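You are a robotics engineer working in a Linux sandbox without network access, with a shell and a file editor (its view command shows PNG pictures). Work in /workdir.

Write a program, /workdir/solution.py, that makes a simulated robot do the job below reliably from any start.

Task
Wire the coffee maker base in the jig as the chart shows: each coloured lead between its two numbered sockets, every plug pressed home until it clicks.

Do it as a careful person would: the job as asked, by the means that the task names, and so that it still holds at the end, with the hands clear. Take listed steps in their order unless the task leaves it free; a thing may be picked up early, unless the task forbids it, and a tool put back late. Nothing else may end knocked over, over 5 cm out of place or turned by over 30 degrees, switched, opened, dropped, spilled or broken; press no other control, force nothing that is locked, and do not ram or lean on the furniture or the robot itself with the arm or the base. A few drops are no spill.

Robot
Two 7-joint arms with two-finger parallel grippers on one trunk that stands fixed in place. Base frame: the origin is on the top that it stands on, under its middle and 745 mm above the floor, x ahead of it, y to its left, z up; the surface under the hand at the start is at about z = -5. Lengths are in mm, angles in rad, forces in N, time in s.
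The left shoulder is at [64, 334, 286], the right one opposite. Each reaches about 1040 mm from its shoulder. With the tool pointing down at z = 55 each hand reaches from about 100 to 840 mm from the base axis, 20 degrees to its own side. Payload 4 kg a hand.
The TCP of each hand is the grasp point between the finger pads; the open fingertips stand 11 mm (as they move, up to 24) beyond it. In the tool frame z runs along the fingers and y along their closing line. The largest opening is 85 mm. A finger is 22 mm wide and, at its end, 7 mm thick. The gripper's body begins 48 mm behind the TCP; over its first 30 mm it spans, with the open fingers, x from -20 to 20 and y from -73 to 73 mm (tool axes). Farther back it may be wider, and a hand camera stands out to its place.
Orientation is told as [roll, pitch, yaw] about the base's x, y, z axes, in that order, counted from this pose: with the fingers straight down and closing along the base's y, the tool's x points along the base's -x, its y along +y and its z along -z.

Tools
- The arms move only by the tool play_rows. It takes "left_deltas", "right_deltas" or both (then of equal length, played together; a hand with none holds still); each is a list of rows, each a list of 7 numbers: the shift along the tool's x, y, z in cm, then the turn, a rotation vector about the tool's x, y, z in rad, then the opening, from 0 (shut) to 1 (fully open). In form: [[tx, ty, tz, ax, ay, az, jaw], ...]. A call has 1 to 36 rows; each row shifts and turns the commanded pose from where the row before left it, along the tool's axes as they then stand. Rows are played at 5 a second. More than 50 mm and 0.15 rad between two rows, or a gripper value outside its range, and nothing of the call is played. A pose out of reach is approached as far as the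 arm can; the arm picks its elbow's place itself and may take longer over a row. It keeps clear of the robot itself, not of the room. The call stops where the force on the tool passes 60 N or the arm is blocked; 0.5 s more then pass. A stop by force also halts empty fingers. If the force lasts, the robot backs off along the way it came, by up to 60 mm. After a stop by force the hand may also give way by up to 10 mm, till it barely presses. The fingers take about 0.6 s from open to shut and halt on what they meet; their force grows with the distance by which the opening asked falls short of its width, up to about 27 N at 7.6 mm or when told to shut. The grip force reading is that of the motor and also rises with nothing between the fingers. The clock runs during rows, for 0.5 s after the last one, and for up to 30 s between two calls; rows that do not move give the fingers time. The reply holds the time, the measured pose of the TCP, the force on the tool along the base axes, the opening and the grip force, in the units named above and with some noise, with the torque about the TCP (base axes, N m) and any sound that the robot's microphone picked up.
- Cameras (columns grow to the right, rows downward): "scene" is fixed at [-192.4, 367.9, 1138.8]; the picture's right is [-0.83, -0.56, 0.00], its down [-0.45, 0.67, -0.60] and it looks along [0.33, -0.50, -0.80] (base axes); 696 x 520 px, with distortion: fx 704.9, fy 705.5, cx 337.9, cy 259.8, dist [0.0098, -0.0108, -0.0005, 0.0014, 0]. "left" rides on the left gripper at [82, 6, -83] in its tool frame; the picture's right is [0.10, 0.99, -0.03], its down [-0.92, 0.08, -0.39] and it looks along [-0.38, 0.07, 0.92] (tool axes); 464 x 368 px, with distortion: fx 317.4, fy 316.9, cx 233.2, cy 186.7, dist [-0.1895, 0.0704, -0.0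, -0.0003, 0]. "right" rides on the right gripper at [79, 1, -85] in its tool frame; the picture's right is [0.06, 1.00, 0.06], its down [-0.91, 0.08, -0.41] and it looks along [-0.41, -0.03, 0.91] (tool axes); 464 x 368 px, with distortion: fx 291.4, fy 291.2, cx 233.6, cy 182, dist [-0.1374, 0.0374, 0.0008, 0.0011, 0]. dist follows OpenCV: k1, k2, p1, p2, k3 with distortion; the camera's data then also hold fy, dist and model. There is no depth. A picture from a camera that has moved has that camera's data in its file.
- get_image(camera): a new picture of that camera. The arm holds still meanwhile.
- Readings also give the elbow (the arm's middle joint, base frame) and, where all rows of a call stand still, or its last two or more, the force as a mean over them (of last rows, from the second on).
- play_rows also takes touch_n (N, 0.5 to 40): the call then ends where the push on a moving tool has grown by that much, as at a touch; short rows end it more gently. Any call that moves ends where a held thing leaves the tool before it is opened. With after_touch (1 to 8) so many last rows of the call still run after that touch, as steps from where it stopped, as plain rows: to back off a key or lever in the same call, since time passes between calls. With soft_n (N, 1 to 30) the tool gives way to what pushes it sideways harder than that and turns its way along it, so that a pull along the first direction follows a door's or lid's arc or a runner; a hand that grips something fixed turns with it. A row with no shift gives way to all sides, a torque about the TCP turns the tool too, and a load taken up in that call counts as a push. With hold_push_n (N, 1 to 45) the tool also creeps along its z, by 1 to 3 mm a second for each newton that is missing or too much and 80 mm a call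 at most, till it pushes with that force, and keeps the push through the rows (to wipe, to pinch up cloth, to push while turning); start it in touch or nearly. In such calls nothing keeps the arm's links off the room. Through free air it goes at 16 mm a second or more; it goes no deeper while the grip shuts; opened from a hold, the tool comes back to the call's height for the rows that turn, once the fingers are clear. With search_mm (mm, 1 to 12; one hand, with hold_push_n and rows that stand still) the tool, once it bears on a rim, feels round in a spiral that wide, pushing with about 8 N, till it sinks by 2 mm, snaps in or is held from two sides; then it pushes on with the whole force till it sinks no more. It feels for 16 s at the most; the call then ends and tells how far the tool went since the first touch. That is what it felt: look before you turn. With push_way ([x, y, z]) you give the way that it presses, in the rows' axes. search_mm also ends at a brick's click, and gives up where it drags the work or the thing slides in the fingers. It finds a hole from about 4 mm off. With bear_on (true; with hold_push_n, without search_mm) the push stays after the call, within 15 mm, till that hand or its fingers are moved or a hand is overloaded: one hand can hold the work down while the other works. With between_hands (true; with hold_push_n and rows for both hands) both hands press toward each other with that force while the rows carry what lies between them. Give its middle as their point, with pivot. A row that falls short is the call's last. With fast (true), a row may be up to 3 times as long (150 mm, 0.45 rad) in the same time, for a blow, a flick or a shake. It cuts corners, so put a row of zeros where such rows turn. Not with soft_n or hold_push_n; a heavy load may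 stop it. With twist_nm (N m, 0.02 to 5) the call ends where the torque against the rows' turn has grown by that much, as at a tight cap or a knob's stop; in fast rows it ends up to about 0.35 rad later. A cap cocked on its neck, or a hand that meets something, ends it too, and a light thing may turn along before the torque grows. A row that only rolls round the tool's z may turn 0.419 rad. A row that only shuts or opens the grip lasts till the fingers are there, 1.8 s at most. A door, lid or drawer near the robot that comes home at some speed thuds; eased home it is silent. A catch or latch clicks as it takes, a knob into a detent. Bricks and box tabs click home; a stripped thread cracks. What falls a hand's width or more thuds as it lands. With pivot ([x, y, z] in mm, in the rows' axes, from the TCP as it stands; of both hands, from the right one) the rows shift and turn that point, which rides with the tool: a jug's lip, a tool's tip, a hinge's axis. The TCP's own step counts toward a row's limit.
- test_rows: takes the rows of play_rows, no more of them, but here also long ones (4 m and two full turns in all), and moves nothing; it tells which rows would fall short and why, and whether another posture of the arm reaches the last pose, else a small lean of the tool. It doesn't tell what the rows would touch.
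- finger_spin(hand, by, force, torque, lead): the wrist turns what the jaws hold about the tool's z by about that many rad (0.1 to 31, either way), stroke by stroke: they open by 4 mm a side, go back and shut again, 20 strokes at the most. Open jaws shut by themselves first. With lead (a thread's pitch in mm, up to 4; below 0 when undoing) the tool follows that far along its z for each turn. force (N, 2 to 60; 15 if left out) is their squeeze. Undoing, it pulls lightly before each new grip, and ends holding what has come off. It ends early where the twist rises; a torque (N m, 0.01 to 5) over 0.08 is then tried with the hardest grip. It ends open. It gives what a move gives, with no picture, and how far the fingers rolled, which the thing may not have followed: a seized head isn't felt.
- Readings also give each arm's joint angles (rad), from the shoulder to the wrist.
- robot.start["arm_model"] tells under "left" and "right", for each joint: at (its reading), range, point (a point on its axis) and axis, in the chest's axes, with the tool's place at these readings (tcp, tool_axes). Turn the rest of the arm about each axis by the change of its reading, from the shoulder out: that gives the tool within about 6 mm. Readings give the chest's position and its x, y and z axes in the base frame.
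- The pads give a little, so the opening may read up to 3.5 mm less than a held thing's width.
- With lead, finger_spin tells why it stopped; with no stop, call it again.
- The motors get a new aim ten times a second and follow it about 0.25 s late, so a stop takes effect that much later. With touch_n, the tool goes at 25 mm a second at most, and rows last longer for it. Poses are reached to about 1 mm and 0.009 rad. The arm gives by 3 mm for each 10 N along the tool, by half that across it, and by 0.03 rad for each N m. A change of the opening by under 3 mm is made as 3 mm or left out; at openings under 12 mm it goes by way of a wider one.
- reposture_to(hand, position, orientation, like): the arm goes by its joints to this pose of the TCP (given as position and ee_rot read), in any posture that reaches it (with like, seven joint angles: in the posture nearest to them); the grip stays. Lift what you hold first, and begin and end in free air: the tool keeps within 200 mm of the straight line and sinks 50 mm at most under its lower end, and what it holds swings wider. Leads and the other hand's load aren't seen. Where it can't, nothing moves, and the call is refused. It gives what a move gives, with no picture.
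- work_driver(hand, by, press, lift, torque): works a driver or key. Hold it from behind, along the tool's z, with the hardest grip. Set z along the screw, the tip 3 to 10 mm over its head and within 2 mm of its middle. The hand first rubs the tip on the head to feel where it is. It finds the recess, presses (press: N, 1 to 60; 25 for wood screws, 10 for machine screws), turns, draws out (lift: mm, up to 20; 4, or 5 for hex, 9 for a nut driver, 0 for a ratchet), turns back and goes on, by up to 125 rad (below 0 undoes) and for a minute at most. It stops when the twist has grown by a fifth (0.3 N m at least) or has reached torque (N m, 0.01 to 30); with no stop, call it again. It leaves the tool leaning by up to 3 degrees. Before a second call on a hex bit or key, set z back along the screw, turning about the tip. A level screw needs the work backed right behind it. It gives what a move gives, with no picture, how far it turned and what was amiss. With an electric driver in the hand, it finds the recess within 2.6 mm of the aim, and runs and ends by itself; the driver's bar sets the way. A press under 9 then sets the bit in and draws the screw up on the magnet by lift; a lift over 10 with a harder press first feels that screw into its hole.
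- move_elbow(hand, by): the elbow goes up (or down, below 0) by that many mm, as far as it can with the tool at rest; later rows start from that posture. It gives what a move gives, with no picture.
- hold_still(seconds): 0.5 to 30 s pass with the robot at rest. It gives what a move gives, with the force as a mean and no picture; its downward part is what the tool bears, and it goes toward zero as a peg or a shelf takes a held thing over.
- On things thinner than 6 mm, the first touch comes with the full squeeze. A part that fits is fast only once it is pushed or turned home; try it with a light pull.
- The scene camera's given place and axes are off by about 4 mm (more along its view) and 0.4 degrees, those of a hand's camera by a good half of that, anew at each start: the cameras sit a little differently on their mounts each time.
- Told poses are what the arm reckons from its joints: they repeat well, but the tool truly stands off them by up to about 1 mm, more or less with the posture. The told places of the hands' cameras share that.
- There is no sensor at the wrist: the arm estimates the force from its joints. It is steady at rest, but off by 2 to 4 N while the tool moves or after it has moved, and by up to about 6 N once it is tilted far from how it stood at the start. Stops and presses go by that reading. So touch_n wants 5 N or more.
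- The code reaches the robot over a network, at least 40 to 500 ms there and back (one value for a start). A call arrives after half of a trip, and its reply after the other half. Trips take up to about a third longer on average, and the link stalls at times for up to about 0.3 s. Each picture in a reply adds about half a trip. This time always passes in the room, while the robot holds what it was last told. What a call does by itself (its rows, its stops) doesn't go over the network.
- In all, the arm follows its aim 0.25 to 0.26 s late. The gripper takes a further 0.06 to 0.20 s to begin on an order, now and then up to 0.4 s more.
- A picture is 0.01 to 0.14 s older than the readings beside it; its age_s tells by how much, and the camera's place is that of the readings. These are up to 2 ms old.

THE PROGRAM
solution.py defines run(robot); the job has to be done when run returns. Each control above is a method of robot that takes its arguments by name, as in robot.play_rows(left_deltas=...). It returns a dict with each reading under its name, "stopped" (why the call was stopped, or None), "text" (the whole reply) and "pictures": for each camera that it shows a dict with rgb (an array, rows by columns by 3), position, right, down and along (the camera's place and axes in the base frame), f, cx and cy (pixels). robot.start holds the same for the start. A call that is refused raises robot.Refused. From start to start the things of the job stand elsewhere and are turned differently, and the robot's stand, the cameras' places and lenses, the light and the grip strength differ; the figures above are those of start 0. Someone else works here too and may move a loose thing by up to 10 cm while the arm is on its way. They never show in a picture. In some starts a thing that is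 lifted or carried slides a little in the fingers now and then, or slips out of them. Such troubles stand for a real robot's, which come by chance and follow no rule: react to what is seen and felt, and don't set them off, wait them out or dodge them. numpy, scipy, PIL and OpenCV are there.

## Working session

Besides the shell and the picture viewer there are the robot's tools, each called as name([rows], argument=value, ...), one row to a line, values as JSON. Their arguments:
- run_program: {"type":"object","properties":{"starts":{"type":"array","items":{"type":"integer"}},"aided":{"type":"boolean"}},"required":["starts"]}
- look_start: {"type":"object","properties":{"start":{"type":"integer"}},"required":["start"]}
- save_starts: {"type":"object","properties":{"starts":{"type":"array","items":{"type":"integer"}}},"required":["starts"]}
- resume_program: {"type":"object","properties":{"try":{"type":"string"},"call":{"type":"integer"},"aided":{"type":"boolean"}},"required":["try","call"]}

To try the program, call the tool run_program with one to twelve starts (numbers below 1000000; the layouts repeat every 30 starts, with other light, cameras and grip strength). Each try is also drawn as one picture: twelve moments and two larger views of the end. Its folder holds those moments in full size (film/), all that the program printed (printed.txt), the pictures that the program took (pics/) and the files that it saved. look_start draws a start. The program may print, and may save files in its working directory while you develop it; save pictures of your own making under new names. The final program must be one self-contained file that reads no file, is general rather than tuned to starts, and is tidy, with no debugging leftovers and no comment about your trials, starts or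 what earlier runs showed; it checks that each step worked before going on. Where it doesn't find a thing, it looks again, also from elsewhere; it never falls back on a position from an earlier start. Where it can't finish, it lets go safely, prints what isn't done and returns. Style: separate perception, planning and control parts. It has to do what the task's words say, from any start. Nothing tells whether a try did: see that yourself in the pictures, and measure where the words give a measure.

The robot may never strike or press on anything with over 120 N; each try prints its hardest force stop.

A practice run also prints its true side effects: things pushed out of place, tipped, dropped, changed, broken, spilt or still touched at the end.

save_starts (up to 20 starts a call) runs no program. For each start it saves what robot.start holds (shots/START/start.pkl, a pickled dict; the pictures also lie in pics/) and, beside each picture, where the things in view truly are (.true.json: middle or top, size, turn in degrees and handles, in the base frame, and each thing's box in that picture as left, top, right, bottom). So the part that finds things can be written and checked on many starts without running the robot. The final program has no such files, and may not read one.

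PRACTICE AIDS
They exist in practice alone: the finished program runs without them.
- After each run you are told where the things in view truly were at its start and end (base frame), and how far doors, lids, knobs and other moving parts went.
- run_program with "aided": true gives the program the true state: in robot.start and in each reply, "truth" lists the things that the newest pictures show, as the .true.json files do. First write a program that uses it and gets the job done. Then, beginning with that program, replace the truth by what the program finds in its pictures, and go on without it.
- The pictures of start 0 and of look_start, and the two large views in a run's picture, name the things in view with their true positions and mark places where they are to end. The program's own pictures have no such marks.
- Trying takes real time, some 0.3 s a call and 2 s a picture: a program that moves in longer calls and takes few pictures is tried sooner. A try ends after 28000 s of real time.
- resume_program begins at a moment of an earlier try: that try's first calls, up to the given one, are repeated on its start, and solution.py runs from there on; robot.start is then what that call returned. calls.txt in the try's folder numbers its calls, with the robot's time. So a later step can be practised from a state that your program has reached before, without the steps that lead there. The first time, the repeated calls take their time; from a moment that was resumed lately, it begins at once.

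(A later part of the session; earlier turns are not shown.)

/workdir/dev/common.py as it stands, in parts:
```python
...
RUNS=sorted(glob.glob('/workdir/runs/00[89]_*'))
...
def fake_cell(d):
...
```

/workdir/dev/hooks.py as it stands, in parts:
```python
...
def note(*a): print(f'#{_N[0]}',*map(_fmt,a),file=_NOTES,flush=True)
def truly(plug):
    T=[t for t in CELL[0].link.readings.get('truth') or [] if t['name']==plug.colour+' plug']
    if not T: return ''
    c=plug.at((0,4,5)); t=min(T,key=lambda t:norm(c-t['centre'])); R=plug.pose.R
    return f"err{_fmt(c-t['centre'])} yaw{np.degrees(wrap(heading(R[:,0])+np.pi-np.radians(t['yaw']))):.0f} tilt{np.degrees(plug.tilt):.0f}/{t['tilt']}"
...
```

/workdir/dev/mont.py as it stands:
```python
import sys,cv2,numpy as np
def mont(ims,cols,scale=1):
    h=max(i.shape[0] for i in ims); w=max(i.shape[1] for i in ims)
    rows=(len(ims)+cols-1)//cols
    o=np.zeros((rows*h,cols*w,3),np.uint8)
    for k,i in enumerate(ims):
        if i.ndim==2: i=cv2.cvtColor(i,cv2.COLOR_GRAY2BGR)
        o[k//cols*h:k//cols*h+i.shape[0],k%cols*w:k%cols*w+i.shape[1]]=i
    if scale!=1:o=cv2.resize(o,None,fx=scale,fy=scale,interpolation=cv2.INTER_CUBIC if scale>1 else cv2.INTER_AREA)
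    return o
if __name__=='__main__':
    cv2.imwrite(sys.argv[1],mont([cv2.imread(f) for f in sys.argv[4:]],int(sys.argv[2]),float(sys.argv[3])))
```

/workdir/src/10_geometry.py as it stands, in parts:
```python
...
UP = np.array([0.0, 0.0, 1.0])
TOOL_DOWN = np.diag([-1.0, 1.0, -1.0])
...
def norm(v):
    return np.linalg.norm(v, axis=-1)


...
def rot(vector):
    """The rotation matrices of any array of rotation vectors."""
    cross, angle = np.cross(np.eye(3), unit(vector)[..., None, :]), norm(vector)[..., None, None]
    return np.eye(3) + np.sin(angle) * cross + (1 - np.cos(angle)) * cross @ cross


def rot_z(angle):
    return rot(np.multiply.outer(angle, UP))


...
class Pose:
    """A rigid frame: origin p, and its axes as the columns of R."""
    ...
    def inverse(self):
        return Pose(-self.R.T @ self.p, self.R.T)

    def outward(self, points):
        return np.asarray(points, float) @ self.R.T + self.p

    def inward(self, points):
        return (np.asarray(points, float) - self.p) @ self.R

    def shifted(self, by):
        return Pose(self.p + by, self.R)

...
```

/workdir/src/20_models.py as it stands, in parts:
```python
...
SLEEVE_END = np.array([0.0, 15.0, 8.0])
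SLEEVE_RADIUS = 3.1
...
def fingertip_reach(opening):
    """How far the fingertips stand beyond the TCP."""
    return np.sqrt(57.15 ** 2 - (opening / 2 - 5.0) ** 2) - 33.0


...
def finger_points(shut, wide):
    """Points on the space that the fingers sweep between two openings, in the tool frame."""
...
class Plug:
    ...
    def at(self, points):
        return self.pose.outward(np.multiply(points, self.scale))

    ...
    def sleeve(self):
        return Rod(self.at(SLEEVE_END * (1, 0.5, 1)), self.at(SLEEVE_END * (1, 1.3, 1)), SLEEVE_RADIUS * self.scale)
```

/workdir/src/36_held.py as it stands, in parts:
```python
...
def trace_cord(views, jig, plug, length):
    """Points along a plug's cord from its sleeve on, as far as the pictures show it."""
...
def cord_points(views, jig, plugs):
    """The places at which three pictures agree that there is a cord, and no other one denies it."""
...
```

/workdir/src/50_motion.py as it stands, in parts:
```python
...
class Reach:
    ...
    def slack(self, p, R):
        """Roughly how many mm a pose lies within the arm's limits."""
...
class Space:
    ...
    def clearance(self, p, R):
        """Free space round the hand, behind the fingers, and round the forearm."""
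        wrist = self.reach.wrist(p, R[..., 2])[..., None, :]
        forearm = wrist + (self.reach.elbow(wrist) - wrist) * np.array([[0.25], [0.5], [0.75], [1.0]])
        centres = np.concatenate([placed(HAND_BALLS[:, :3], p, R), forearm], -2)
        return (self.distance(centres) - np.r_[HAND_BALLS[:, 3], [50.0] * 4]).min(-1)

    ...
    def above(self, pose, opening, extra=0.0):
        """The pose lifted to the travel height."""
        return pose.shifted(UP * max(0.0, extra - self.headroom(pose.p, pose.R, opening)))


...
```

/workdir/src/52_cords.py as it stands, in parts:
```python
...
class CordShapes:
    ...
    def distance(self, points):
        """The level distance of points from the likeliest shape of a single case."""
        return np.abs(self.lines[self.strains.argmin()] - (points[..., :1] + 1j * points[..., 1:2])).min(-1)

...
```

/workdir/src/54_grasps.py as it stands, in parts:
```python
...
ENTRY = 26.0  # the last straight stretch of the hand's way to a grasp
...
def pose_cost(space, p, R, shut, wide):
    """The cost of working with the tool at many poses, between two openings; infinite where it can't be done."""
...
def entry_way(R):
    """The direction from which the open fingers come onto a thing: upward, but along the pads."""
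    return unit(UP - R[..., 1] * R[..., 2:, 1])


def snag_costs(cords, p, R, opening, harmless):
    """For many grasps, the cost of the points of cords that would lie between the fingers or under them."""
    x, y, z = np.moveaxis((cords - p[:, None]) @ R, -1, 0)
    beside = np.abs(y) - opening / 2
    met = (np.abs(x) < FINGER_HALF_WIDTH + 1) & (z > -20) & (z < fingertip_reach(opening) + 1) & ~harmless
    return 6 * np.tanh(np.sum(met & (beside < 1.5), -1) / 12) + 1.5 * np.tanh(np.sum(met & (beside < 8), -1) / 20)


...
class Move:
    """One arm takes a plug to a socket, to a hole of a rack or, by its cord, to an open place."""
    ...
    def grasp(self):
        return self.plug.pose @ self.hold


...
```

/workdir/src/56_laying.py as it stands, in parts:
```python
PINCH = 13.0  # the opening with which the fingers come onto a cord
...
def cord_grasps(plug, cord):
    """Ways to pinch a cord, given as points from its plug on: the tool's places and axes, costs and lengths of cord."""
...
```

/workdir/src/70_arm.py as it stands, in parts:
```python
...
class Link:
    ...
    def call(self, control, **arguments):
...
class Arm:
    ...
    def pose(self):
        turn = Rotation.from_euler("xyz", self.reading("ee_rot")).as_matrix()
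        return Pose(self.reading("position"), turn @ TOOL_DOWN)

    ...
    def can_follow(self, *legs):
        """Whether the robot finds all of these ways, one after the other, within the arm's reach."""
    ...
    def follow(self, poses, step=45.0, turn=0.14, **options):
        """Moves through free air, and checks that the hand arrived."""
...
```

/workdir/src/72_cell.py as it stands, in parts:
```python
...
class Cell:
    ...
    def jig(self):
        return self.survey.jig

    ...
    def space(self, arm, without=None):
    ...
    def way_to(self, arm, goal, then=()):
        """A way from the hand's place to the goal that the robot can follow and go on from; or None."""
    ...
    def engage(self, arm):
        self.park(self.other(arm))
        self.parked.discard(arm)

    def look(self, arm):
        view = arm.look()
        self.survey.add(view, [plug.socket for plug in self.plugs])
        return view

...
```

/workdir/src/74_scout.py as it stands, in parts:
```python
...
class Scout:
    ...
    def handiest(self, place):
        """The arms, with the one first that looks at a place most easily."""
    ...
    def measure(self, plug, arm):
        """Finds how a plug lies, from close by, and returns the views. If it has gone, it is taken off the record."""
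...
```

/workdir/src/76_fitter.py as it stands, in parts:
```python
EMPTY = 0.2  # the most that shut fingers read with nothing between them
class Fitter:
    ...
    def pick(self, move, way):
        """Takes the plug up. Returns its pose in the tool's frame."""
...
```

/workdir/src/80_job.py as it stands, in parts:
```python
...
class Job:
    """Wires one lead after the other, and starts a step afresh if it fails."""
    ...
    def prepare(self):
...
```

```bash
cd /workdir && for d in runs/01[3-7]_*; do awk -v d=$d '/MOVE/{m=$0; c=($0~/ s[0-9]+ to/)} /grip/{if(c){match(m,/ s[0-9]+ /); s=substr(m,RSTART,RLENGTH); printf "%s %s w=%s | ", d, s, $3; p=1}} /laid|SETBACK/{if(p){$1="";print; p=0}}' $d/notes.log; done | sed 's/runs\///; s/_start/:/' | sort -k2.2n | awk '{k=substr($2,2)+0; if(k<14)print}' | cut -c1-100; cat src/36_held.py src/58_pins.py
```

```text
016:0  s13  w=2.00 |  laid err[1.8 -6.8 10.1] yaw-177 tilt95/46
016:9  s12  w=0.00 |  SETBACK the fingers missed a red plug
016:9  s12  w=0.30 |  laid err[1.2 -8.1 -3.4] yaw-172 tilt86/167
016:9  s3  w=0.00 |  SETBACK the fingers missed a red plug
017:10  s12  w=1.10 |  laid err[1.0 0.9 -1.8] yaw-38 tilt91/76
017:10  s12  w=1.50 |  laid err[0.9 -2.4 -0.7] yaw0 tilt117/119
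017:10  s13  w=1.50 |  laid
017:10  s3  w=6.10 |  laid err[-1.8 -2.9 -1.2] yaw-10 tilt89/96
017:10  s3  w=6.10 |  laid err[0.07 0.10 -0.59] yaw-1 tilt102/104
017:12  s12  w=0.00 |  SETBACK the fingers missed a brown plug
017:12  s12  w=0.00 |  SETBACK the fingers missed a brown plug
017:12  s12  w=0.40 |  laid err[0.20 -0.62 1.07] yaw12 tilt90/85
017:12  s12  w=0.70 |  laid err[1.3 -0.2 2.5] yaw24 tilt91/81
017:12  s13  w=0.40 |  laid err[-0.47 0.98 -0.66] yaw-19 tilt90/95
017:12  s13  w=0.40 |  laid err[-1.5 2.2 -0.5] yaw-18 tilt89/93
017:39  s12  w=0.00 |  SETBACK the fingers missed a red plug
017:7  s3  w=0.70 |  laid err[2.6 -0.8 1.1] yaw-6 tilt88/82
017:8  s12  w=1.60 |  laid
017:8  s13  w=0.40 |  laid err[8.9 3.7 -1.7] yaw23 tilt91/113
017:8  s4  w=6.00 |  laid err[-0.8 -0.7 -1.5] yaw-3 tilt144/146
EDGE_BLUR = 0.5  # how much larger than it is a plug shows from so near


def held_offset(view, jig, plug):
    """By how much a plug between the fingers shows beyond where it is thought to be; None if its edge isn't seen.

    The camera only tells this across its line of sight, so that direction is returned too.
    """
    closing = view.tool.R[:, 1]
    corners = plug.at(BODY_MIDDLE + CORNERS * BODY_CORE)
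    corners -= np.outer((corners - plug.middle) @ closing, closing)
    edge = plug.middle
    for _ in range(2):
        across = unit(np.cross(closing, edge - view.pose.p))
        edge = corners[np.argmax(corners @ across)] + across * BODY_ROUNDING * plug.scale
    steps = np.arange(-5, 10, 0.1)
    columns = np.array([-4.4, -4.0, -3.6, 3.6, 4.0, 4.4]) * plug.scale
    pixels = view.project(edge + steps[:, None] * across + columns[:, None, None] * closing)
    covered = sample(lead_cover(view, plug.colour), pixels) > 0.5
    ends = [steps[line.argmin()] for line in covered if line[0] and not line.all()]
    if len(ends) < 4 or np.ptp(np.percentile(ends, (25, 75))) > 0.8:
        return None
    offset = float(np.median(ends))
    if sample(look_alikes(view, jig, plug.colour), view.project(edge + offset * across)) > 0:
        return None
    return offset - EDGE_BLUR, across


def trace_cord(views, jig, plug, length):
    """Points along a plug's cord from its sleeve on, as far as the pictures show it."""
    step, kept = 4.0, 120
    kicks = np.array(list(itertools.product((-0.3, -0.12, 0, 0.12, 0.3), repeat=2)))
    ridges = [cv2.GaussianBlur(lead_cover(view, plug.colour), (0, 0), 1.1 / view.mm_per_pixel(plug.middle))
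              for view in views]
    clear = [view.unhidden * (1 - look_alikes(view, jig, plug.colour)) for view in views]
    ways = unit(np.c_[4 * kicks, np.ones(len(kicks))]) @ swing(UP, plug.pose.R[:, 1]).T
    paths, costs = np.tile(plug.at(SLEEVE_END), (len(ways), 1, 1)), 2 * np.sum(kicks ** 2, -1, keepdims=True)
    for _ in range(int(length / step)):
        turned = unit(np.c_[kicks, np.ones(len(kicks))] @ np.swapaxes(swing(UP, ways), 1, 2))
        points = paths[:, -1:] + step * turned
        misses = [np.where((sample(mask, view.project(points)) < 0.99) | jig.hides(view.pose.p, points + UP), 0.4,
                           1 - np.minimum(1, sample(ridge, view.project(points)) / 0.85))
                  for view, ridge, mask in zip(views, ridges, clear)]
        cost = (np.mean(misses, 0) + 1.5 * np.sum(kicks ** 2, -1)
                + 0.3 * np.maximum(0, CORD_RADIUS - 0.3 - jig.distance(points)))
        order = np.argsort(costs.sum(1, keepdims=True) + cost, None)[:8 * kept]
        cells = np.c_[points.reshape(-1, 3)[order] / 0.5, turned.reshape(-1, 3)[order] / 0.2].round()
        path, kick = np.unravel_index(order[np.sort(np.unique(cells, axis=0, return_index=True)[1])[:kept]], cost.shape)
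        paths = np.concatenate([paths[path], points[path, kick, None]], 1)
        ways, costs = turned[path, kick], np.c_[costs[path], cost[path, kick]]
    lost = np.flatnonzero(np.convolve(costs[0], np.ones(3) / 3, "valid") > 0.55)
    return paths[0, :max(lost[0], 1)] if len(lost) else paths[0]


def cord_points(views, jig, plugs):
    """The places at which three pictures agree that there is a cord, and no other one denies it."""
    solids = [plug.body() for plug in plugs]
    heights = jig.pose.p + np.arange(1.5, 90, 1.5)[:, None] * UP
    found = [np.zeros((0, 3))]
    for colour in LEAD_COLOURS:
        clear = [view.unhidden * (1 - look_alikes(view, jig, colour)) * (1 - view.silhouette(solids, 1.0))
                 for view in views]
        covers = [lead_cover(view, colour) * mask for view, mask in zip(views, clear)]
        for source, cover in zip(views[:-2], covers):
            pixels = np.argwhere(cover > 0.7)[::2, ::-1]
            if len(pixels):
                pixels = pixels[np.all(np.abs(jig.pose.inward(source.on_plane(pixels, jig.pose.p))) < LEAD_AREA, -1)]
            if len(pixels):
                points = np.concatenate([source.on_plane(pixels, height) for height in heights])
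                hits = np.array([sample(cover, view.project(points)) > 0.5 for view, cover in zip(views, covers)])
                points, hits = points[hits.sum(0) >= 3], hits[:, hits.sum(0) >= 3]
                denied = [(sample(mask, view.project(points)) > 0.99) & ~jig.hides(view.pose.p, points + UP) & ~hit
                          for view, mask, hit in zip(views, clear, hits)]
                found.append(points[~np.any(denied, 0) & (jig.distance(points) > 0)])
    return np.unique(np.round(np.concatenate(found) / 1.5), axis=0) * 1.5


class PinGuesses:
    """How far the tip of a held plug's pin may be from where it is thought to be.

    Many guesses, some with the plug slid and turned in the fingers, are weighed by what is seen and felt.
    """

    COUNT = 40000

    def __init__(self, closing):
        self.rng = rng = np.random.default_rng(0)
        sideways, shape = unit(np.cross(closing, UP)), (self.COUNT, 1)
        slid = rng.random(shape) < 0.4
        self.body = (rng.standard_t(4, (self.COUNT, 3)) * (0.45, 0.45, 0.35)
                     + slid * (rng.normal(0, 0.8, shape) * sideways - np.abs(rng.normal(0, 3, shape)) * UP))
        self.tip = self.body + rng.standard_t(3, shape) * np.where(slid, 1.3, 0.2) * sideways
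        self.weights = np.ones(self.COUNT)

    def weigh(self, deviations):
        self.weights *= (1 + deviations ** 2 / 4) ** -2.5
        self.weights /= self.weights.sum()

    def see(self, offset, across):
        self.weigh((self.body @ across - offset) / 0.55)

    def feel(self, reached):
        """The tip, as thought, was stopped at this place from the middle of the hole."""
        tip = reached + self.tip
        off = norm(tip[:, :2])
        self.weights[off < CATCH] *= 0.1
        self.weigh((tip[:, 2] + 0.5 + FUNNEL_SLOPE * np.clip(FUNNEL - off, 0, FUNNEL - CATCH)) / 0.3)
        self.tip += 0.08 * self.rng.standard_t(2, self.tip.shape).clip(-40, 40)

    def likeliest(self):
        edges = np.arange(-8.1, 8.2, 0.2)
        density = ndimage.gaussian_filter(np.histogram2d(*self.tip.T[:2], edges, weights=self.weights)[0], 3)
        spot = edges[list(np.unravel_index(density.argmax(), density.shape))] + 0.1
        return np.r_[spot, np.average(self.tip[:, 2], weights=self.weights * np.exp(-norm(self.tip[:, :2] - spot)))]

awk: fatal: cannot open file `runs/013_start9/notes.log' for reading: No such file or directory
awk: fatal: cannot open file `runs/014_start9/notes.log' for reading: No such file or directory
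```

```bash
cd /workdir && cat dev/plan.sh; cat > dev/t30.py <<'EOF'
exec(open('/workdir/dev/common.py').read())
def sleeve_grasps(scale):
    body=Plug('red',Pose(),scale).body(); w=2*SLEEVE_RADIUS*scale
    fingers=finger_points(w,w+7); G=[]
    for roll,pitch,flip in itertools.product(np.radians(np.arange(-30,211,15)),np.radians(np.arange(-30,51,10)),(0,np.pi)):
        R=rot((0,np.pi/2-roll,0))@rot((-pitch,0,0))@rot_z(np.pi/2+flip)@TOOL_DOWN
        for depth in (1.5,2.5,4):
            for y in np.arange(16,30,.5):
                # finger tip middle so that the tip edge passes 'depth' under the axis at y=12.5
                p0=np.array([0,12.5,8])*scale+R[:,2]*(depth-fingertip_reach(w)); ax=R[:,0]*np.sign(R[1,0])
                p=p0+ax*(y-12.5)
                if body.distance(Pose(p,R).outward(fingers)).min()>1.0: break
            t=np.linspace(7,15,17)[:,None]*(0,1,0)*scale+(0,0,8*scale); l=Pose(p,R).inward(t)
            held=np.mean((np.abs(l[:,0])<11)&(l[:,2]<fingertip_reach(w)-.5))*8
            if held>2.9: G.append((p,R,np.degrees(roll),np.degrees(pitch),depth,held))
    return tuple(map(np.array,zip(*G)))
for d in RUNS:
    n=int(d.split('start')[1])
    if n%30 not in (0,5,6,7,8,9,10,12,17,19): continue
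    cell=fake_cell(d); jig=cell.jig
    plug=[p for p in cell.plugs if p.tilt>1][0]
    p,R,roll,pitch,depth,held=sleeve_grasps(plug.scale)
    print(n,plug.colour,jig.pose.inward(plug.middle).round(),'pin',(-jig.pose.R.T@plug.pose.R[:,2]).round(2),'sleeve',(jig.pose.R.T@plug.pose.R[:,1]).round(2),'end gap',jig.distance(plug.at(SLEEVE_END)).round(1))
    c=np.min([pose_cost(cell.space(a,plug),plug.pose.outward(p),plug.pose.R@R,6,13) for a in cell.arms],0)
    c2=c+(8-held)/4+2/depth
    print('   ',np.isfinite(c).sum(),[f"c{c[i]:.1f} r{roll[i]:.0f} p{pitch[i]:.0f} d{depth[i]} h{held[i]:.1f}" for i in np.argsort(c2)[:3]],'rolls',np.unique(roll[np.isfinite(c)].round()))
EOF
OMP_NUM_THREADS=1 python dev/t30.py
```

```text
cd /workdir; export OMP_NUM_THREADS=1; (timeout 550 python3 dev/t15.py 0 > /tmp/a0.txt 2>&1 & timeout 550 python3 dev/t15.py 1 > /tmp/a1.txt 2>&1; wait); cat /tmp/a0.txt /tmp/a1.txt | cut -c1-170
30 brown [-14. 147.  16.] pin [-0.7  -0.71  0.01] sleeve [-0.71  0.7   0.11] end gap 3.2
    2 ['c2.2 r195 p-10 d1.5 h5.2', 'c2.8 r195 p-10 d1.5 h5.2', 'cinf r210 p40 d1.5 h4.2'] rolls [195.]
35 green [  74. -140.    9.] pin [0.92 0.38 0.05] sleeve [ 0.36 -0.89  0.27] end gap 8.5
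    4 ['c1.8 r195 p-20 d2.5 h4.2', 'c1.2 r195 p-20 d1.5 h3.8', 'c1.4 r195 p-20 d1.5 h3.8'] rolls [195.]
36 red [  -9. -145.   11.] pin [ 0.75 -0.65 -0.12] sleeve [-0.57 -0.73  0.38] end gap 2.6
    0 ['cinf r-30 p-20 d1.5 h4.2', 'cinf r-30 p-20 d2.5 h4.2', 'cinf r-30 p-20 d4.0 h3.3'] rolls []
37 green [  62. -148.    8.] pin [-0.53  0.84 -0.07] sleeve [0.84 0.53 0.05] end gap 8.7
    9 ['c0.9 r165 p-20 d2.5 h4.2', 'c0.9 r165 p-20 d2.5 h4.2', 'c0.7 r165 p-10 d1.5 h5.2'] rolls [165.]
38 red [ -80. -145.    8.] pin [-0.39  0.92 -0.03] sleeve [0.92 0.39 0.06] end gap 8.4
    0 ['cinf r-30 p-20 d1.5 h4.2', 'cinf r-30 p-20 d2.5 h4.2', 'cinf r-30 p-20 d4.0 h3.3'] rolls []
39 red [ -50. -116.   18.] pin [ 0.92 -0.4   0.01] sleeve [-0.4  -0.92  0.03] end gap 10.8
    75 ['c0.4 r180 p0 d4.0 h6.6', 'c0.3 r180 p-10 d4.0 h5.6', 'c0.3 r180 p0 d2.5 h6.6'] rolls [165. 180. 195. 210.]
40 red [ -18. -145.    8.] pin [0.74 0.67 0.03] sleeve [ 0.65 -0.73  0.23] end gap 6.7
    0 ['cinf r-30 p-20 d1.5 h3.8', 'cinf r-30 p-20 d2.5 h4.2', 'cinf r-30 p-20 d4.0 h3.3'] rolls []
42 brown [-17. 142.   9.] pin [-1.   -0.03 -0.03] sleeve [-0.04  0.91  0.41] end gap 4.0
    3 ['c1.9 r180 p-10 d1.5 h5.2', 'c3.2 r180 p-10 d1.5 h5.2', 'c3.8 r180 p-20 d1.5 h4.2'] rolls [180.]
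47 blue [ 75. 143.   9.] pin [-0.75 -0.66  0.02] sleeve [-0.63  0.73  0.27] end gap 7.3
    0 ['cinf r-30 p-20 d1.5 h4.2', 'cinf r-30 p-20 d2.5 h4.7', 'cinf r-30 p-20 d4.0 h3.3'] rolls []
49 red [ -25. -150.    9.] pin [-1.   -0.04  0.02] sleeve [-0.03  0.96  0.27] end gap 3.3
    10 ['c1.7 r180 p-30 d2.5 h3.8', 'c1.7 r180 p-30 d2.5 h3.8', 'c2.0 r180 p-20 d2.5 h4.7'] rolls [180.]
```

```bash
cd /workdir && cat dev/build.sh && cat > dev/e_hang.py <<'EOF'
def _exp(robot):
    job=Job(robot); cell,scout,fitter=job.cell,job.scout,job.fitter
    job.prepare()
    plug=max(cell.plugs,key=lambda p:p.tilt)
    views=scout.measure(plug,scout.handiest(plug.middle)[0])
    cords=cord_points(views,cell.jig,cell.plugs); cord=trace_cord(views,cell.jig,plug,140)
    gaps = norm(cords[:, None] - cord)
    along = np.where(gaps.min(1) < 4.5, np.cumsum(np.r_[0, norm(np.diff(cord, axis=0))])[gaps.argmin(1)], np.inf)
    along[plug.sleeve().distance(cords) < 2] = 0
    G=cord_grasps(plug,cord); M=[]
    for arm in cell.arms:
        space=cell.space(arm,plug); space.work.append(plug.body())
        c=G[2]+G[3]/15+pose_cost(space,G[0],G[1],0,PINCH)+1.5*snag_costs(cords,G[0],G[1],PINCH,np.abs(along-G[3][:,None])<40)
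        lean=rot(np.cross(UP,-plug.pose.R[:,2]))
        c+=np.where(space.reach.slack(G[0]+100*UP,lean@G[1])>5,0,3)
        M+=[Move(c[i],arm,plug,plug.pose.inverse()@Pose(G[0][i],G[1][i]),PINCH,plug.pose,0,dangle=G[3][i]) for i in np.argsort(c)[:10]]
    for m in sorted(M,key=lambda m:m.cost):
        arm=m.arm; cell.engage(arm); entry=m.grasp.shifted(ENTRY*entry_way(m.grasp.R))
        way=cell.way_to(arm,cell.space(arm).above(entry,arm.opening),([entry],[m.grasp]))
        if way: break
    global EMPTY; EMPTY=-1
    held=fitter.pick(m,way); w=arm.width; out=[]
    def log(tag):
        arm.look(); cell.link.call('get_image',camera='scene')
        s=truly(Plug(plug.colour,arm.pose@held,plug.scale)); note(tag,arm.width,s); out.append(f'{tag} {s}')
    log('grip')
    arm.follow([arm.aim.shifted(100*UP)],step=6); log('up')
    axis=arm.aim.R[:,0]*np.sign(arm.aim.R[:,0]@np.cross(UP,-plug.pose.R[:,2])); tip=arm.aim.outward(20*UP); base=arm.aim
    for a in (30,60):
        R=rot(axis*np.radians(a)); g=Pose(tip+R@(base.p-tip),R@base.R)
        if cell.space(arm,plug).clearance(g.p,g.R)<5 or not arm.can_follow([g]): out.append('no'); break
        arm.follow([g]); log(f'roll{a}')
    arm.follow([base]); log('back')
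    print(f's{m.dangle:.0f} w{w}',' | '.join(out))
_run=_exp
EOF
cat dev/hooks.py dev/e_hang.py > /tmp/h.py; dev/build.sh /tmp/h.py
```

```text
#!/bin/bash
# build.sh [extra files]: dev build; with no extra files: final build without the #D lines
cd /workdir
if [ $# -eq 0 ]; then cat src/*.py | grep -v '#D$' > solution.py; else cat src/*.py "$@" > solution.py; fi
python3 dev/lint.py
unused local {'EMPTY'} _exp
```

run_program(starts=[0,5,6,8,10,12,17,19], aided=true)

```text
start 0: the program ran to its end; ended at 124 s after 82 calls; force stops 0; side effects: cw brown lead is still touched; picture: runs/018_start0/film.png
truly, at the start (base frame, mm): brown lead middle [199.0, 24.0, 6.0]; brown plug middle [183.0, -43.0, 17.0], turned -149.0 degrees; brown plug middle [252.0, -59.0, 10.0], turned -57.0 degrees; blue lead middle [328.0, 53.0, 4.0]; blue plug middle [302.0, -28.0, 17.0], turned 178.0 degrees; blue plug middle [348.0, -29.0, 17.0], turned 178.0 degrees; red lead middle [206.0, -464.0, 4.0]; red plug middle [186.0, -382.0, 17.0], turned -2.0 degrees; red plug middle [233.0, -384.0, 17.0], turned -2.0 degrees; green lead middle [309.0, -468.0, 4.0]; green plug middle [289.0, -386.0, 17.0], turned -2.0 degrees; green plug middle [335.0, -387.0, 17.0], turned -2.0 degrees; wiring chart middle [532.0, -148.0, 133.0], turned -93.0 degrees; crate middle [606.0, -712.0, 32.0], turned -91.0 degrees; crate middle [277.0, -756.0, 32.0], turned -17.0 degrees
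truly, at the end (base frame, mm): brown lead middle [200.0, 14.0, 57.0]; brown plug middle [168.0, -55.0, 2.0], turned -127.0 degrees; brown plug middle [251.0, -59.0, 107.0], turned -49.0 degrees; blue lead middle [328.0, 53.0, 4.0]; blue plug middle [302.0, -28.0, 17.0], turned 178.0 degrees; blue plug middle [348.0, -29.0, 17.0], turned 178.0 degrees; red lead middle [206.0, -464.0, 4.0]; red plug middle [186.0, -382.0, 17.0], turned -2.0 degrees; red plug middle [233.0, -384.0, 17.0], turned -2.0 degrees; green lead middle [309.0, -468.0, 4.0]; green plug middle [289.0, -386.0, 17.0], turned -2.0 degrees; green plug middle [335.0, -387.0, 17.0], turned -2.0 degrees; wiring chart middle [532.0, -148.0, 133.0], turned -93.0 degrees; crate middle [277.0, -756.0, 32.0], turned -17.0 degrees; crate middle [362.0, 331.0, 32.0], turned -1.0 degrees
s21 w2.0 grip err[-0.37 -0.03 -0.45] yaw10 tilt91/90 | up err[0.6 -0.3 2.9] yaw0 tilt91/92 | roll30 err[0.8 -0.6 3.2] yaw-26 tilt61/65 | no | back err[0.4 -0.3 4.2] yaw11 tilt91/89

start 5: the program ran to its end; ended at 128 s after 78 calls; force stops 0; side effects: cw green lead is still touched; picture: runs/018_start5/film.png
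truly, at the start (base frame, mm): brown lead middle [218.0, 92.0, 7.0]; brown plug middle [197.0, 11.0, 18.0], turned -179.0 degrees; brown plug middle [240.0, 12.0, 18.0], turned -179.0 degrees; blue lead middle [313.0, 93.0, 7.0]; blue plug middle [293.0, 12.0, 18.0], turned -179.0 degrees; blue plug middle [336.0, 13.0, 18.0], turned -179.0 degrees; red lead middle [223.0, -427.0, 7.0]; red plug middle [200.0, -346.0, 18.0], turned 1.0 degrees; red plug middle [244.0, -346.0, 18.0], turned 1.0 degrees; green lead middle [347.0, -401.0, 11.0]; green plug middle [296.0, -346.0, 18.0], turned 1.0 degrees; green plug middle [349.0, -306.0, 7.0], turned 115.0 degrees; wiring chart middle [506.0, -108.0, 137.0], turned -93.0 degrees; crate middle [322.0, -699.0, 31.0], turned 23.0 degrees; crate middle [643.0, -627.0, 31.0], turned -88.0 degrees
truly, at the end (base frame, mm): brown lead middle [218.0, 92.0, 7.0]; brown plug middle [197.0, 11.0, 18.0], turned -179.0 degrees; brown plug middle [240.0, 12.0, 18.0], turned -179.0 degrees; blue lead middle [313.0, 93.0, 7.0]; blue plug middle [293.0, 12.0, 18.0], turned -179.0 degrees; blue plug middle [336.0, 13.0, 18.0], turned -179.0 degrees; red lead middle [223.0, -427.0, 7.0]; red plug middle [200.0, -346.0, 18.0], turned 1.0 degrees; red plug middle [244.0, -346.0, 18.0], turned 1.0 degrees; green lead middle [352.0, -396.0, 66.0]; green plug middle [295.0, -345.0, 19.0], turned 1.0 degrees; green plug middle [354.0, -317.0, 93.0], turned 128.0 degrees; wiring chart middle [506.0, -108.0, 137.0], turned -93.0 degrees; crate middle [322.0, -699.0, 31.0], turned 23.0 degrees; crate middle [338.0, 374.0, 31.0], turned 2.0 degrees; crate middle [642.0, 311.0, 56.0], turned -91.0 degrees
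s28 w2.3 grip err[0.25 -0.46 -0.32] yaw-11 tilt88/90 | up err[-4.4 9.1 12.7] yaw-22 tilt88/95 | roll30 err[-6.2 8.4 12.1] yaw-78 tilt58/87 | no | back err[-4.9 10.1 13.5] yaw-22 tilt88/95

start 6: the program ran to its end; ended at 115 s after 84 calls; force stops 0; side effects: cw red lead is still touched; picture: runs/018_start6/film.png
truly, at the start (base frame, mm): brown lead middle [193.0, 45.0, 4.0]; brown plug middle [178.0, -38.0, 16.0], turned -175.0 degrees; brown plug middle [223.0, -34.0, 16.0], turned -175.0 degrees; blue lead middle [293.0, 54.0, 4.0]; blue plug middle [278.0, -29.0, 16.0], turned -175.0 degrees; blue plug middle [324.0, -25.0, 16.0], turned -175.0 degrees; red lead middle [252.0, -452.0, 8.0]; red plug middle [208.0, -395.0, 16.0], turned 5.0 degrees; red plug middle [273.0, -360.0, 6.0], turned 32.0 degrees; green lead middle [339.0, -465.0, 4.0]; green plug middle [309.0, -386.0, 16.0], turned 5.0 degrees; green plug middle [354.0, -382.0, 16.0], turned 5.0 degrees; wiring chart middle [613.0, -183.0, 119.0], turned -83.0 degrees; crate middle [342.0, -781.0, 32.0], turned -1.0 degrees; crate middle [600.0, 277.0, 59.0], turned -83.0 degrees
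truly, at the end (base frame, mm): brown lead middle [193.0, 45.0, 4.0]; brown plug middle [178.0, -38.0, 16.0], turned -175.0 degrees; brown plug middle [223.0, -34.0, 16.0], turned -175.0 degrees; blue lead middle [293.0, 54.0, 4.0]; blue plug middle [278.0, -29.0, 16.0], turned -175.0 degrees; blue plug middle [324.0, -25.0, 16.0], turned -175.0 degrees; red lead middle [254.0, -446.0, 63.0]; red plug middle [208.0, -394.0, 17.0], turned 5.0 degrees; red plug middle [263.0, -362.0, 100.0], turned 2.0 degrees; green lead middle [339.0, -465.0, 4.0]; green plug middle [309.0, -386.0, 16.0], turned 5.0 degrees; green plug middle [354.0, -382.0, 16.0], turned 5.0 degrees; crate middle [600.0, 277.0, 59.0], turned -83.0 degrees; wiring chart middle [613.0, -183.0, 119.0], turned -83.0 degrees; crate middle [342.0, -781.0, 32.0], turned -1.0 degrees
s21 w1.6 grip err[1.9 0.4 0.1] yaw7 tilt82/80 | up err[8.3 0.8 5.5] yaw32 tilt82/52 | roll30 err[7.2 -0.1 1.2] yaw9 tilt58/42 | roll60 err[2.8 -1.7 -3.2] yaw4 tilt38/32 | back err[8.7 1.5 6.0] yaw32 tilt82/52

start 8: the program ran to its end; ended at 120 s after 76 calls; force stops 0; side effects: cw red lead is still touched; picture: runs/018_start8/film.png
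truly, at the start (base frame, mm): 
truly, at the end (base frame, mm): brown lead middle [221.0, -4.0, 3.0]; brown plug middle [197.0, -84.0, 15.0], turned 178.0 degrees; brown plug middle [241.0, -85.0, 15.0], turned 178.0 degrees; blue lead middle [316.0, -6.0, 3.0]; blue plug middle [293.0, -87.0, 15.0], turned 178.0 degrees; blue plug middle [337.0, -88.0, 15.0], turned 178.0 degrees; red lead middle [206.0, -471.0, 79.0]; red plug middle [215.0, -427.0, 47.0], turned 120.0 degrees; red plug middle [231.0, -434.0, 21.0], turned -4.0 degrees; green lead middle [303.0, -526.0, 3.0]; green plug middle [283.0, -444.0, 15.0], turned -2.0 degrees; green plug middle [327.0, -446.0, 15.0], turned -2.0 degrees; crate middle [278.0, -762.0, 30.0], turned -4.0 degrees; crate middle [365.0, 308.0, 30.0], turned 1.0 degrees; crate middle [647.0, 216.0, 53.0], turned -100.0 degrees
s84 w1.2 grip err[1.5 -0.0 -0.3] yaw-70 tilt80/87 | up err[-36.5 21.5 54.7] yaw-11 tilt80/48 | no | back err[-36.6 22.7 54.6] yaw-10 tilt80/48

start 10: the program ran to its end; ended at 133 s after 81 calls; force stops 0; side effects: cw red lead is still touched; picture: runs/018_start10/film.png
truly, at the start (base frame, mm): brown lead middle [273.0, 118.0, 6.0]; brown plug middle [256.0, 36.0, 18.0], turned -178.0 degrees; brown plug middle [298.0, 38.0, 18.0], turned -178.0 degrees; blue lead middle [366.0, 121.0, 6.0]; blue plug middle [349.0, 40.0, 18.0], turned -178.0 degrees; blue plug middle [391.0, 42.0, 18.0], turned -178.0 degrees; red lead middle [318.0, -368.0, 19.0]; red plug middle [270.0, -321.0, 18.0], turned 2.0 degrees; red plug middle [324.0, -284.0, 7.0], turned 136.0 degrees; green lead middle [387.0, -397.0, 6.0]; green plug middle [363.0, -317.0, 18.0], turned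 2.0 degrees; green plug middle [405.0, -316.0, 18.0], turned 2.0 degrees; wiring chart middle [589.0, -207.0, 121.0], turned -85.0 degrees; crate middle [393.0, -637.0, 35.0], turned 1.0 degrees
truly, at the end (base frame, mm): brown lead middle [273.0, 118.0, 6.0]; brown plug middle [256.0, 36.0, 18.0], turned -178.0 degrees; brown plug middle [298.0, 38.0, 18.0], turned -178.0 degrees; blue lead middle [366.0, 121.0, 6.0]; blue plug middle [349.0, 40.0, 18.0], turned -178.0 degrees; blue plug middle [391.0, 42.0, 18.0], turned -178.0 degrees; red lead middle [351.0, -336.0, 69.0]; red plug middle [272.0, -322.0, 20.0], turned 61.0 degrees; red plug middle [321.0, -288.0, 105.0], turned -131.0 degrees; green lead middle [387.0, -397.0, 6.0]; green plug middle [363.0, -317.0, 18.0], turned 2.0 degrees; green plug middle [405.0, -316.0, 18.0], turned 2.0 degrees; wiring chart middle [589.0, -207.0, 121.0], turned -85.0 degrees; crate middle [393.0, -637.0, 35.0], turned 1.0 degrees; crate middle [410.0, 391.0, 35.0], turned 6.0 degrees
s12 w1.5 grip err[-1.5 -1.2 -0.9] yaw6 tilt90/90 | up err[4.7 2.9 0.7] yaw-82 tilt90/128 | roll30 err[4.9 7.5 -0.3] yaw177 tilt60/137 | roll60 err[4.3 10.6 -0.8] yaw137 tilt31/154 | back err[4.9 4.5 2.0] yaw-95 tilt90/134

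start 12: the program ran to its end; ended at 129 s after 83 calls; force stops 0; side effects: cw brown lead is still touched; picture: runs/018_start12/film.png
truly, at the start (base frame, mm): brown lead middle [193.0, 109.0, 3.0]; brown plug middle [164.0, 47.0, 13.0], turned -177.0 degrees; brown plug middle [215.0, 17.0, 2.0], turned -79.0 degrees; blue lead middle [283.0, 134.0, 0.0]; blue plug middle [265.0, 52.0, 13.0], turned -177.0 degrees; blue plug middle [311.0, 54.0, 13.0], turned -177.0 degrees; red lead middle [208.0, -390.0, 0.0]; red plug middle [182.0, -311.0, 13.0], turned 3.0 degrees; red plug middle [227.0, -308.0, 13.0], turned 3.0 degrees; green lead middle [309.0, -385.0, 0.0]; green plug middle [282.0, -306.0, 13.0], turned 3.0 degrees; green plug middle [328.0, -303.0, 13.0], turned 3.0 degrees; wiring chart middle [543.0, -198.0, 122.0], turned -87.0 degrees; crate middle [625.0, -599.0, 27.0], turned -90.0 degrees; crate middle [282.0, -686.0, 27.0], turned 14.0 degrees
truly, at the end (base frame, mm): brown lead middle [180.0, 99.0, 81.0]; brown plug middle [165.0, 39.0, 19.0], turned -172.0 degrees; brown plug middle [211.0, 22.0, 97.0], turned -74.0 degrees; blue lead middle [283.0, 134.0, 0.0]; blue plug middle [265.0, 52.0, 13.0], turned -177.0 degrees; blue plug middle [311.0, 54.0, 13.0], turned -177.0 degrees; red lead middle [208.0, -390.0, 0.0]; red plug middle [182.0, -311.0, 13.0], turned 3.0 degrees; red plug middle [227.0, -308.0, 13.0], turned 3.0 degrees; green lead middle [309.0, -385.0, 0.0]; green plug middle [282.0, -306.0, 13.0], turned 3.0 degrees; green plug middle [328.0, -303.0, 13.0], turned 3.0 degrees; wiring chart middle [543.0, -198.0, 122.0], turned -87.0 degrees
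s28 w0.0 grip err[1.14 -0.42 0.29] yaw-1 tilt89/90 | up err[2.3 -4.2 4.9] yaw-9 tilt89/94 | roll30 err[3.9 -4.3 6.3] yaw-33 tilt59/78 | no | back err[3.0 -5.2 5.5] yaw-8 tilt89/94

start 17: the program ran to its end; ended at 135 s after 86 calls; force stops 0; side effects: cw blue lead is still touched; picture: runs/018_start17/film.png
truly, at the start (base frame, mm): brown lead middle [234.0, 113.0, 4.0]; brown plug middle [222.0, 30.0, 15.0], turned -173.0 degrees; brown plug middle [266.0, 35.0, 15.0], turned -173.0 degrees; blue lead middle [343.0, 94.0, 25.0]; blue plug middle [319.0, 42.0, 15.0], turned -173.0 degrees; blue plug middle [365.0, 11.0, 4.0], turned -41.0 degrees; red lead middle [295.0, -403.0, 4.0]; red plug middle [264.0, -325.0, 15.0], turned 7.0 degrees; red plug middle [308.0, -320.0, 15.0], turned 7.0 degrees; green lead middle [393.0, -392.0, 4.0]; green plug middle [361.0, -314.0, 15.0], turned 7.0 degrees; green plug middle [405.0, -309.0, 15.0], turned 7.0 degrees; crate middle [439.0, -626.0, 28.0], turned 5.0 degrees; wiring chart middle [661.0, -142.0, 137.0], turned -71.0 degrees; crate middle [756.0, -561.0, 28.0], turned -81.0 degrees
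truly, at the end (base frame, mm): brown lead middle [234.0, 113.0, 4.0]; brown plug middle [222.0, 30.0, 15.0], turned -173.0 degrees; brown plug middle [266.0, 35.0, 15.0], turned -173.0 degrees; blue lead middle [306.0, 84.0, 86.0]; blue plug middle [320.0, 37.0, 19.0], turned -124.0 degrees; blue plug middle [363.0, 17.0, 98.0], turned 34.0 degrees; red lead middle [295.0, -403.0, 4.0]; red plug middle [264.0, -325.0, 15.0], turned 7.0 degrees; red plug middle [308.0, -320.0, 15.0], turned 7.0 degrees; green lead middle [393.0, -392.0, 4.0]; green plug middle [361.0, -314.0, 15.0], turned 7.0 degrees; green plug middle [405.0, -309.0, 15.0], turned 7.0 degrees; wiring chart middle [661.0, -142.0, 137.0], turned -71.0 degrees; crate middle [305.0, 415.0, 28.0], turned 3.0 degrees; crate middle [439.0, -626.0, 28.0], turned 5.0 degrees
s20 w0.4 grip err[0.5 0.2 1.6] yaw7 tilt92/90 | up err[1.2 -4.8 7.4] yaw-54 tilt92/115 | roll30 err[-0.2 -6.3 6.9] yaw-150 tilt62/117 | roll60 err[-2.6 -8.0 3.7] yaw-179 tilt33/113 | back err[2.1 -5.6 8.7] yaw-69 tilt92/120

start 19: the program ran to its end; ended at 132 s after 83 calls; force stops 0; side effects: cw red lead is still touched; picture: runs/018_start19/film.png
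truly, at the start (base frame, mm): brown lead middle [284.0, 89.0, 3.0]; brown plug middle [255.0, 10.0, 15.0], turned 175.0 degrees; brown plug middle [301.0, 6.0, 15.0], turned 176.0 degrees; blue lead middle [385.0, 81.0, 3.0]; blue plug middle [356.0, 2.0, 15.0], turned 175.0 degrees; blue plug middle [402.0, -2.0, 15.0], turned 176.0 degrees; red lead middle [272.0, -363.0, 11.0]; red plug middle [227.0, -347.0, 15.0], turned -5.0 degrees; red plug middle [273.0, -318.0, 3.0], turned -93.0 degrees; green lead middle [345.0, -438.0, 3.0]; green plug middle [328.0, -355.0, 15.0], turned -5.0 degrees; green plug middle [374.0, -359.0, 15.0], turned -4.0 degrees; crate middle [636.0, -691.0, 29.0], turned -94.0 degrees; wiring chart middle [596.0, -263.0, 116.0], turned -105.0 degrees; crate middle [310.0, -710.0, 29.0], turned 10.0 degrees
truly, at the end (base frame, mm): brown lead middle [284.0, 89.0, 3.0]; brown plug middle [255.0, 10.0, 15.0], turned 175.0 degrees; brown plug middle [301.0, 6.0, 15.0], turned 176.0 degrees; blue lead middle [385.0, 81.0, 3.0]; blue plug middle [356.0, 2.0, 15.0], turned 175.0 degrees; blue plug middle [402.0, -2.0, 15.0], turned 176.0 degrees; red lead middle [265.0, -358.0, 65.0]; red plug middle [225.0, -347.0, 16.0], turned -7.0 degrees; red plug middle [255.0, -303.0, 79.0], turned -28.0 degrees; green lead middle [345.0, -438.0, 3.0]; green plug middle [328.0, -355.0, 15.0], turned -5.0 degrees; green plug middle [374.0, -359.0, 15.0], turned -4.0 degrees; wiring chart middle [596.0, -263.0, 116.0], turned -105.0 degrees; crate middle [310.0, -710.0, 29.0], turned 10.0 degrees
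s52 w1.1 grip err[1.4 -1.3 0.5] yaw5 tilt90/87 | up err[17.3 -15.1 24.8] yaw-65 tilt90/120 | no | back err[17.4 -14.9 24.6] yaw-65 tilt90/119
```

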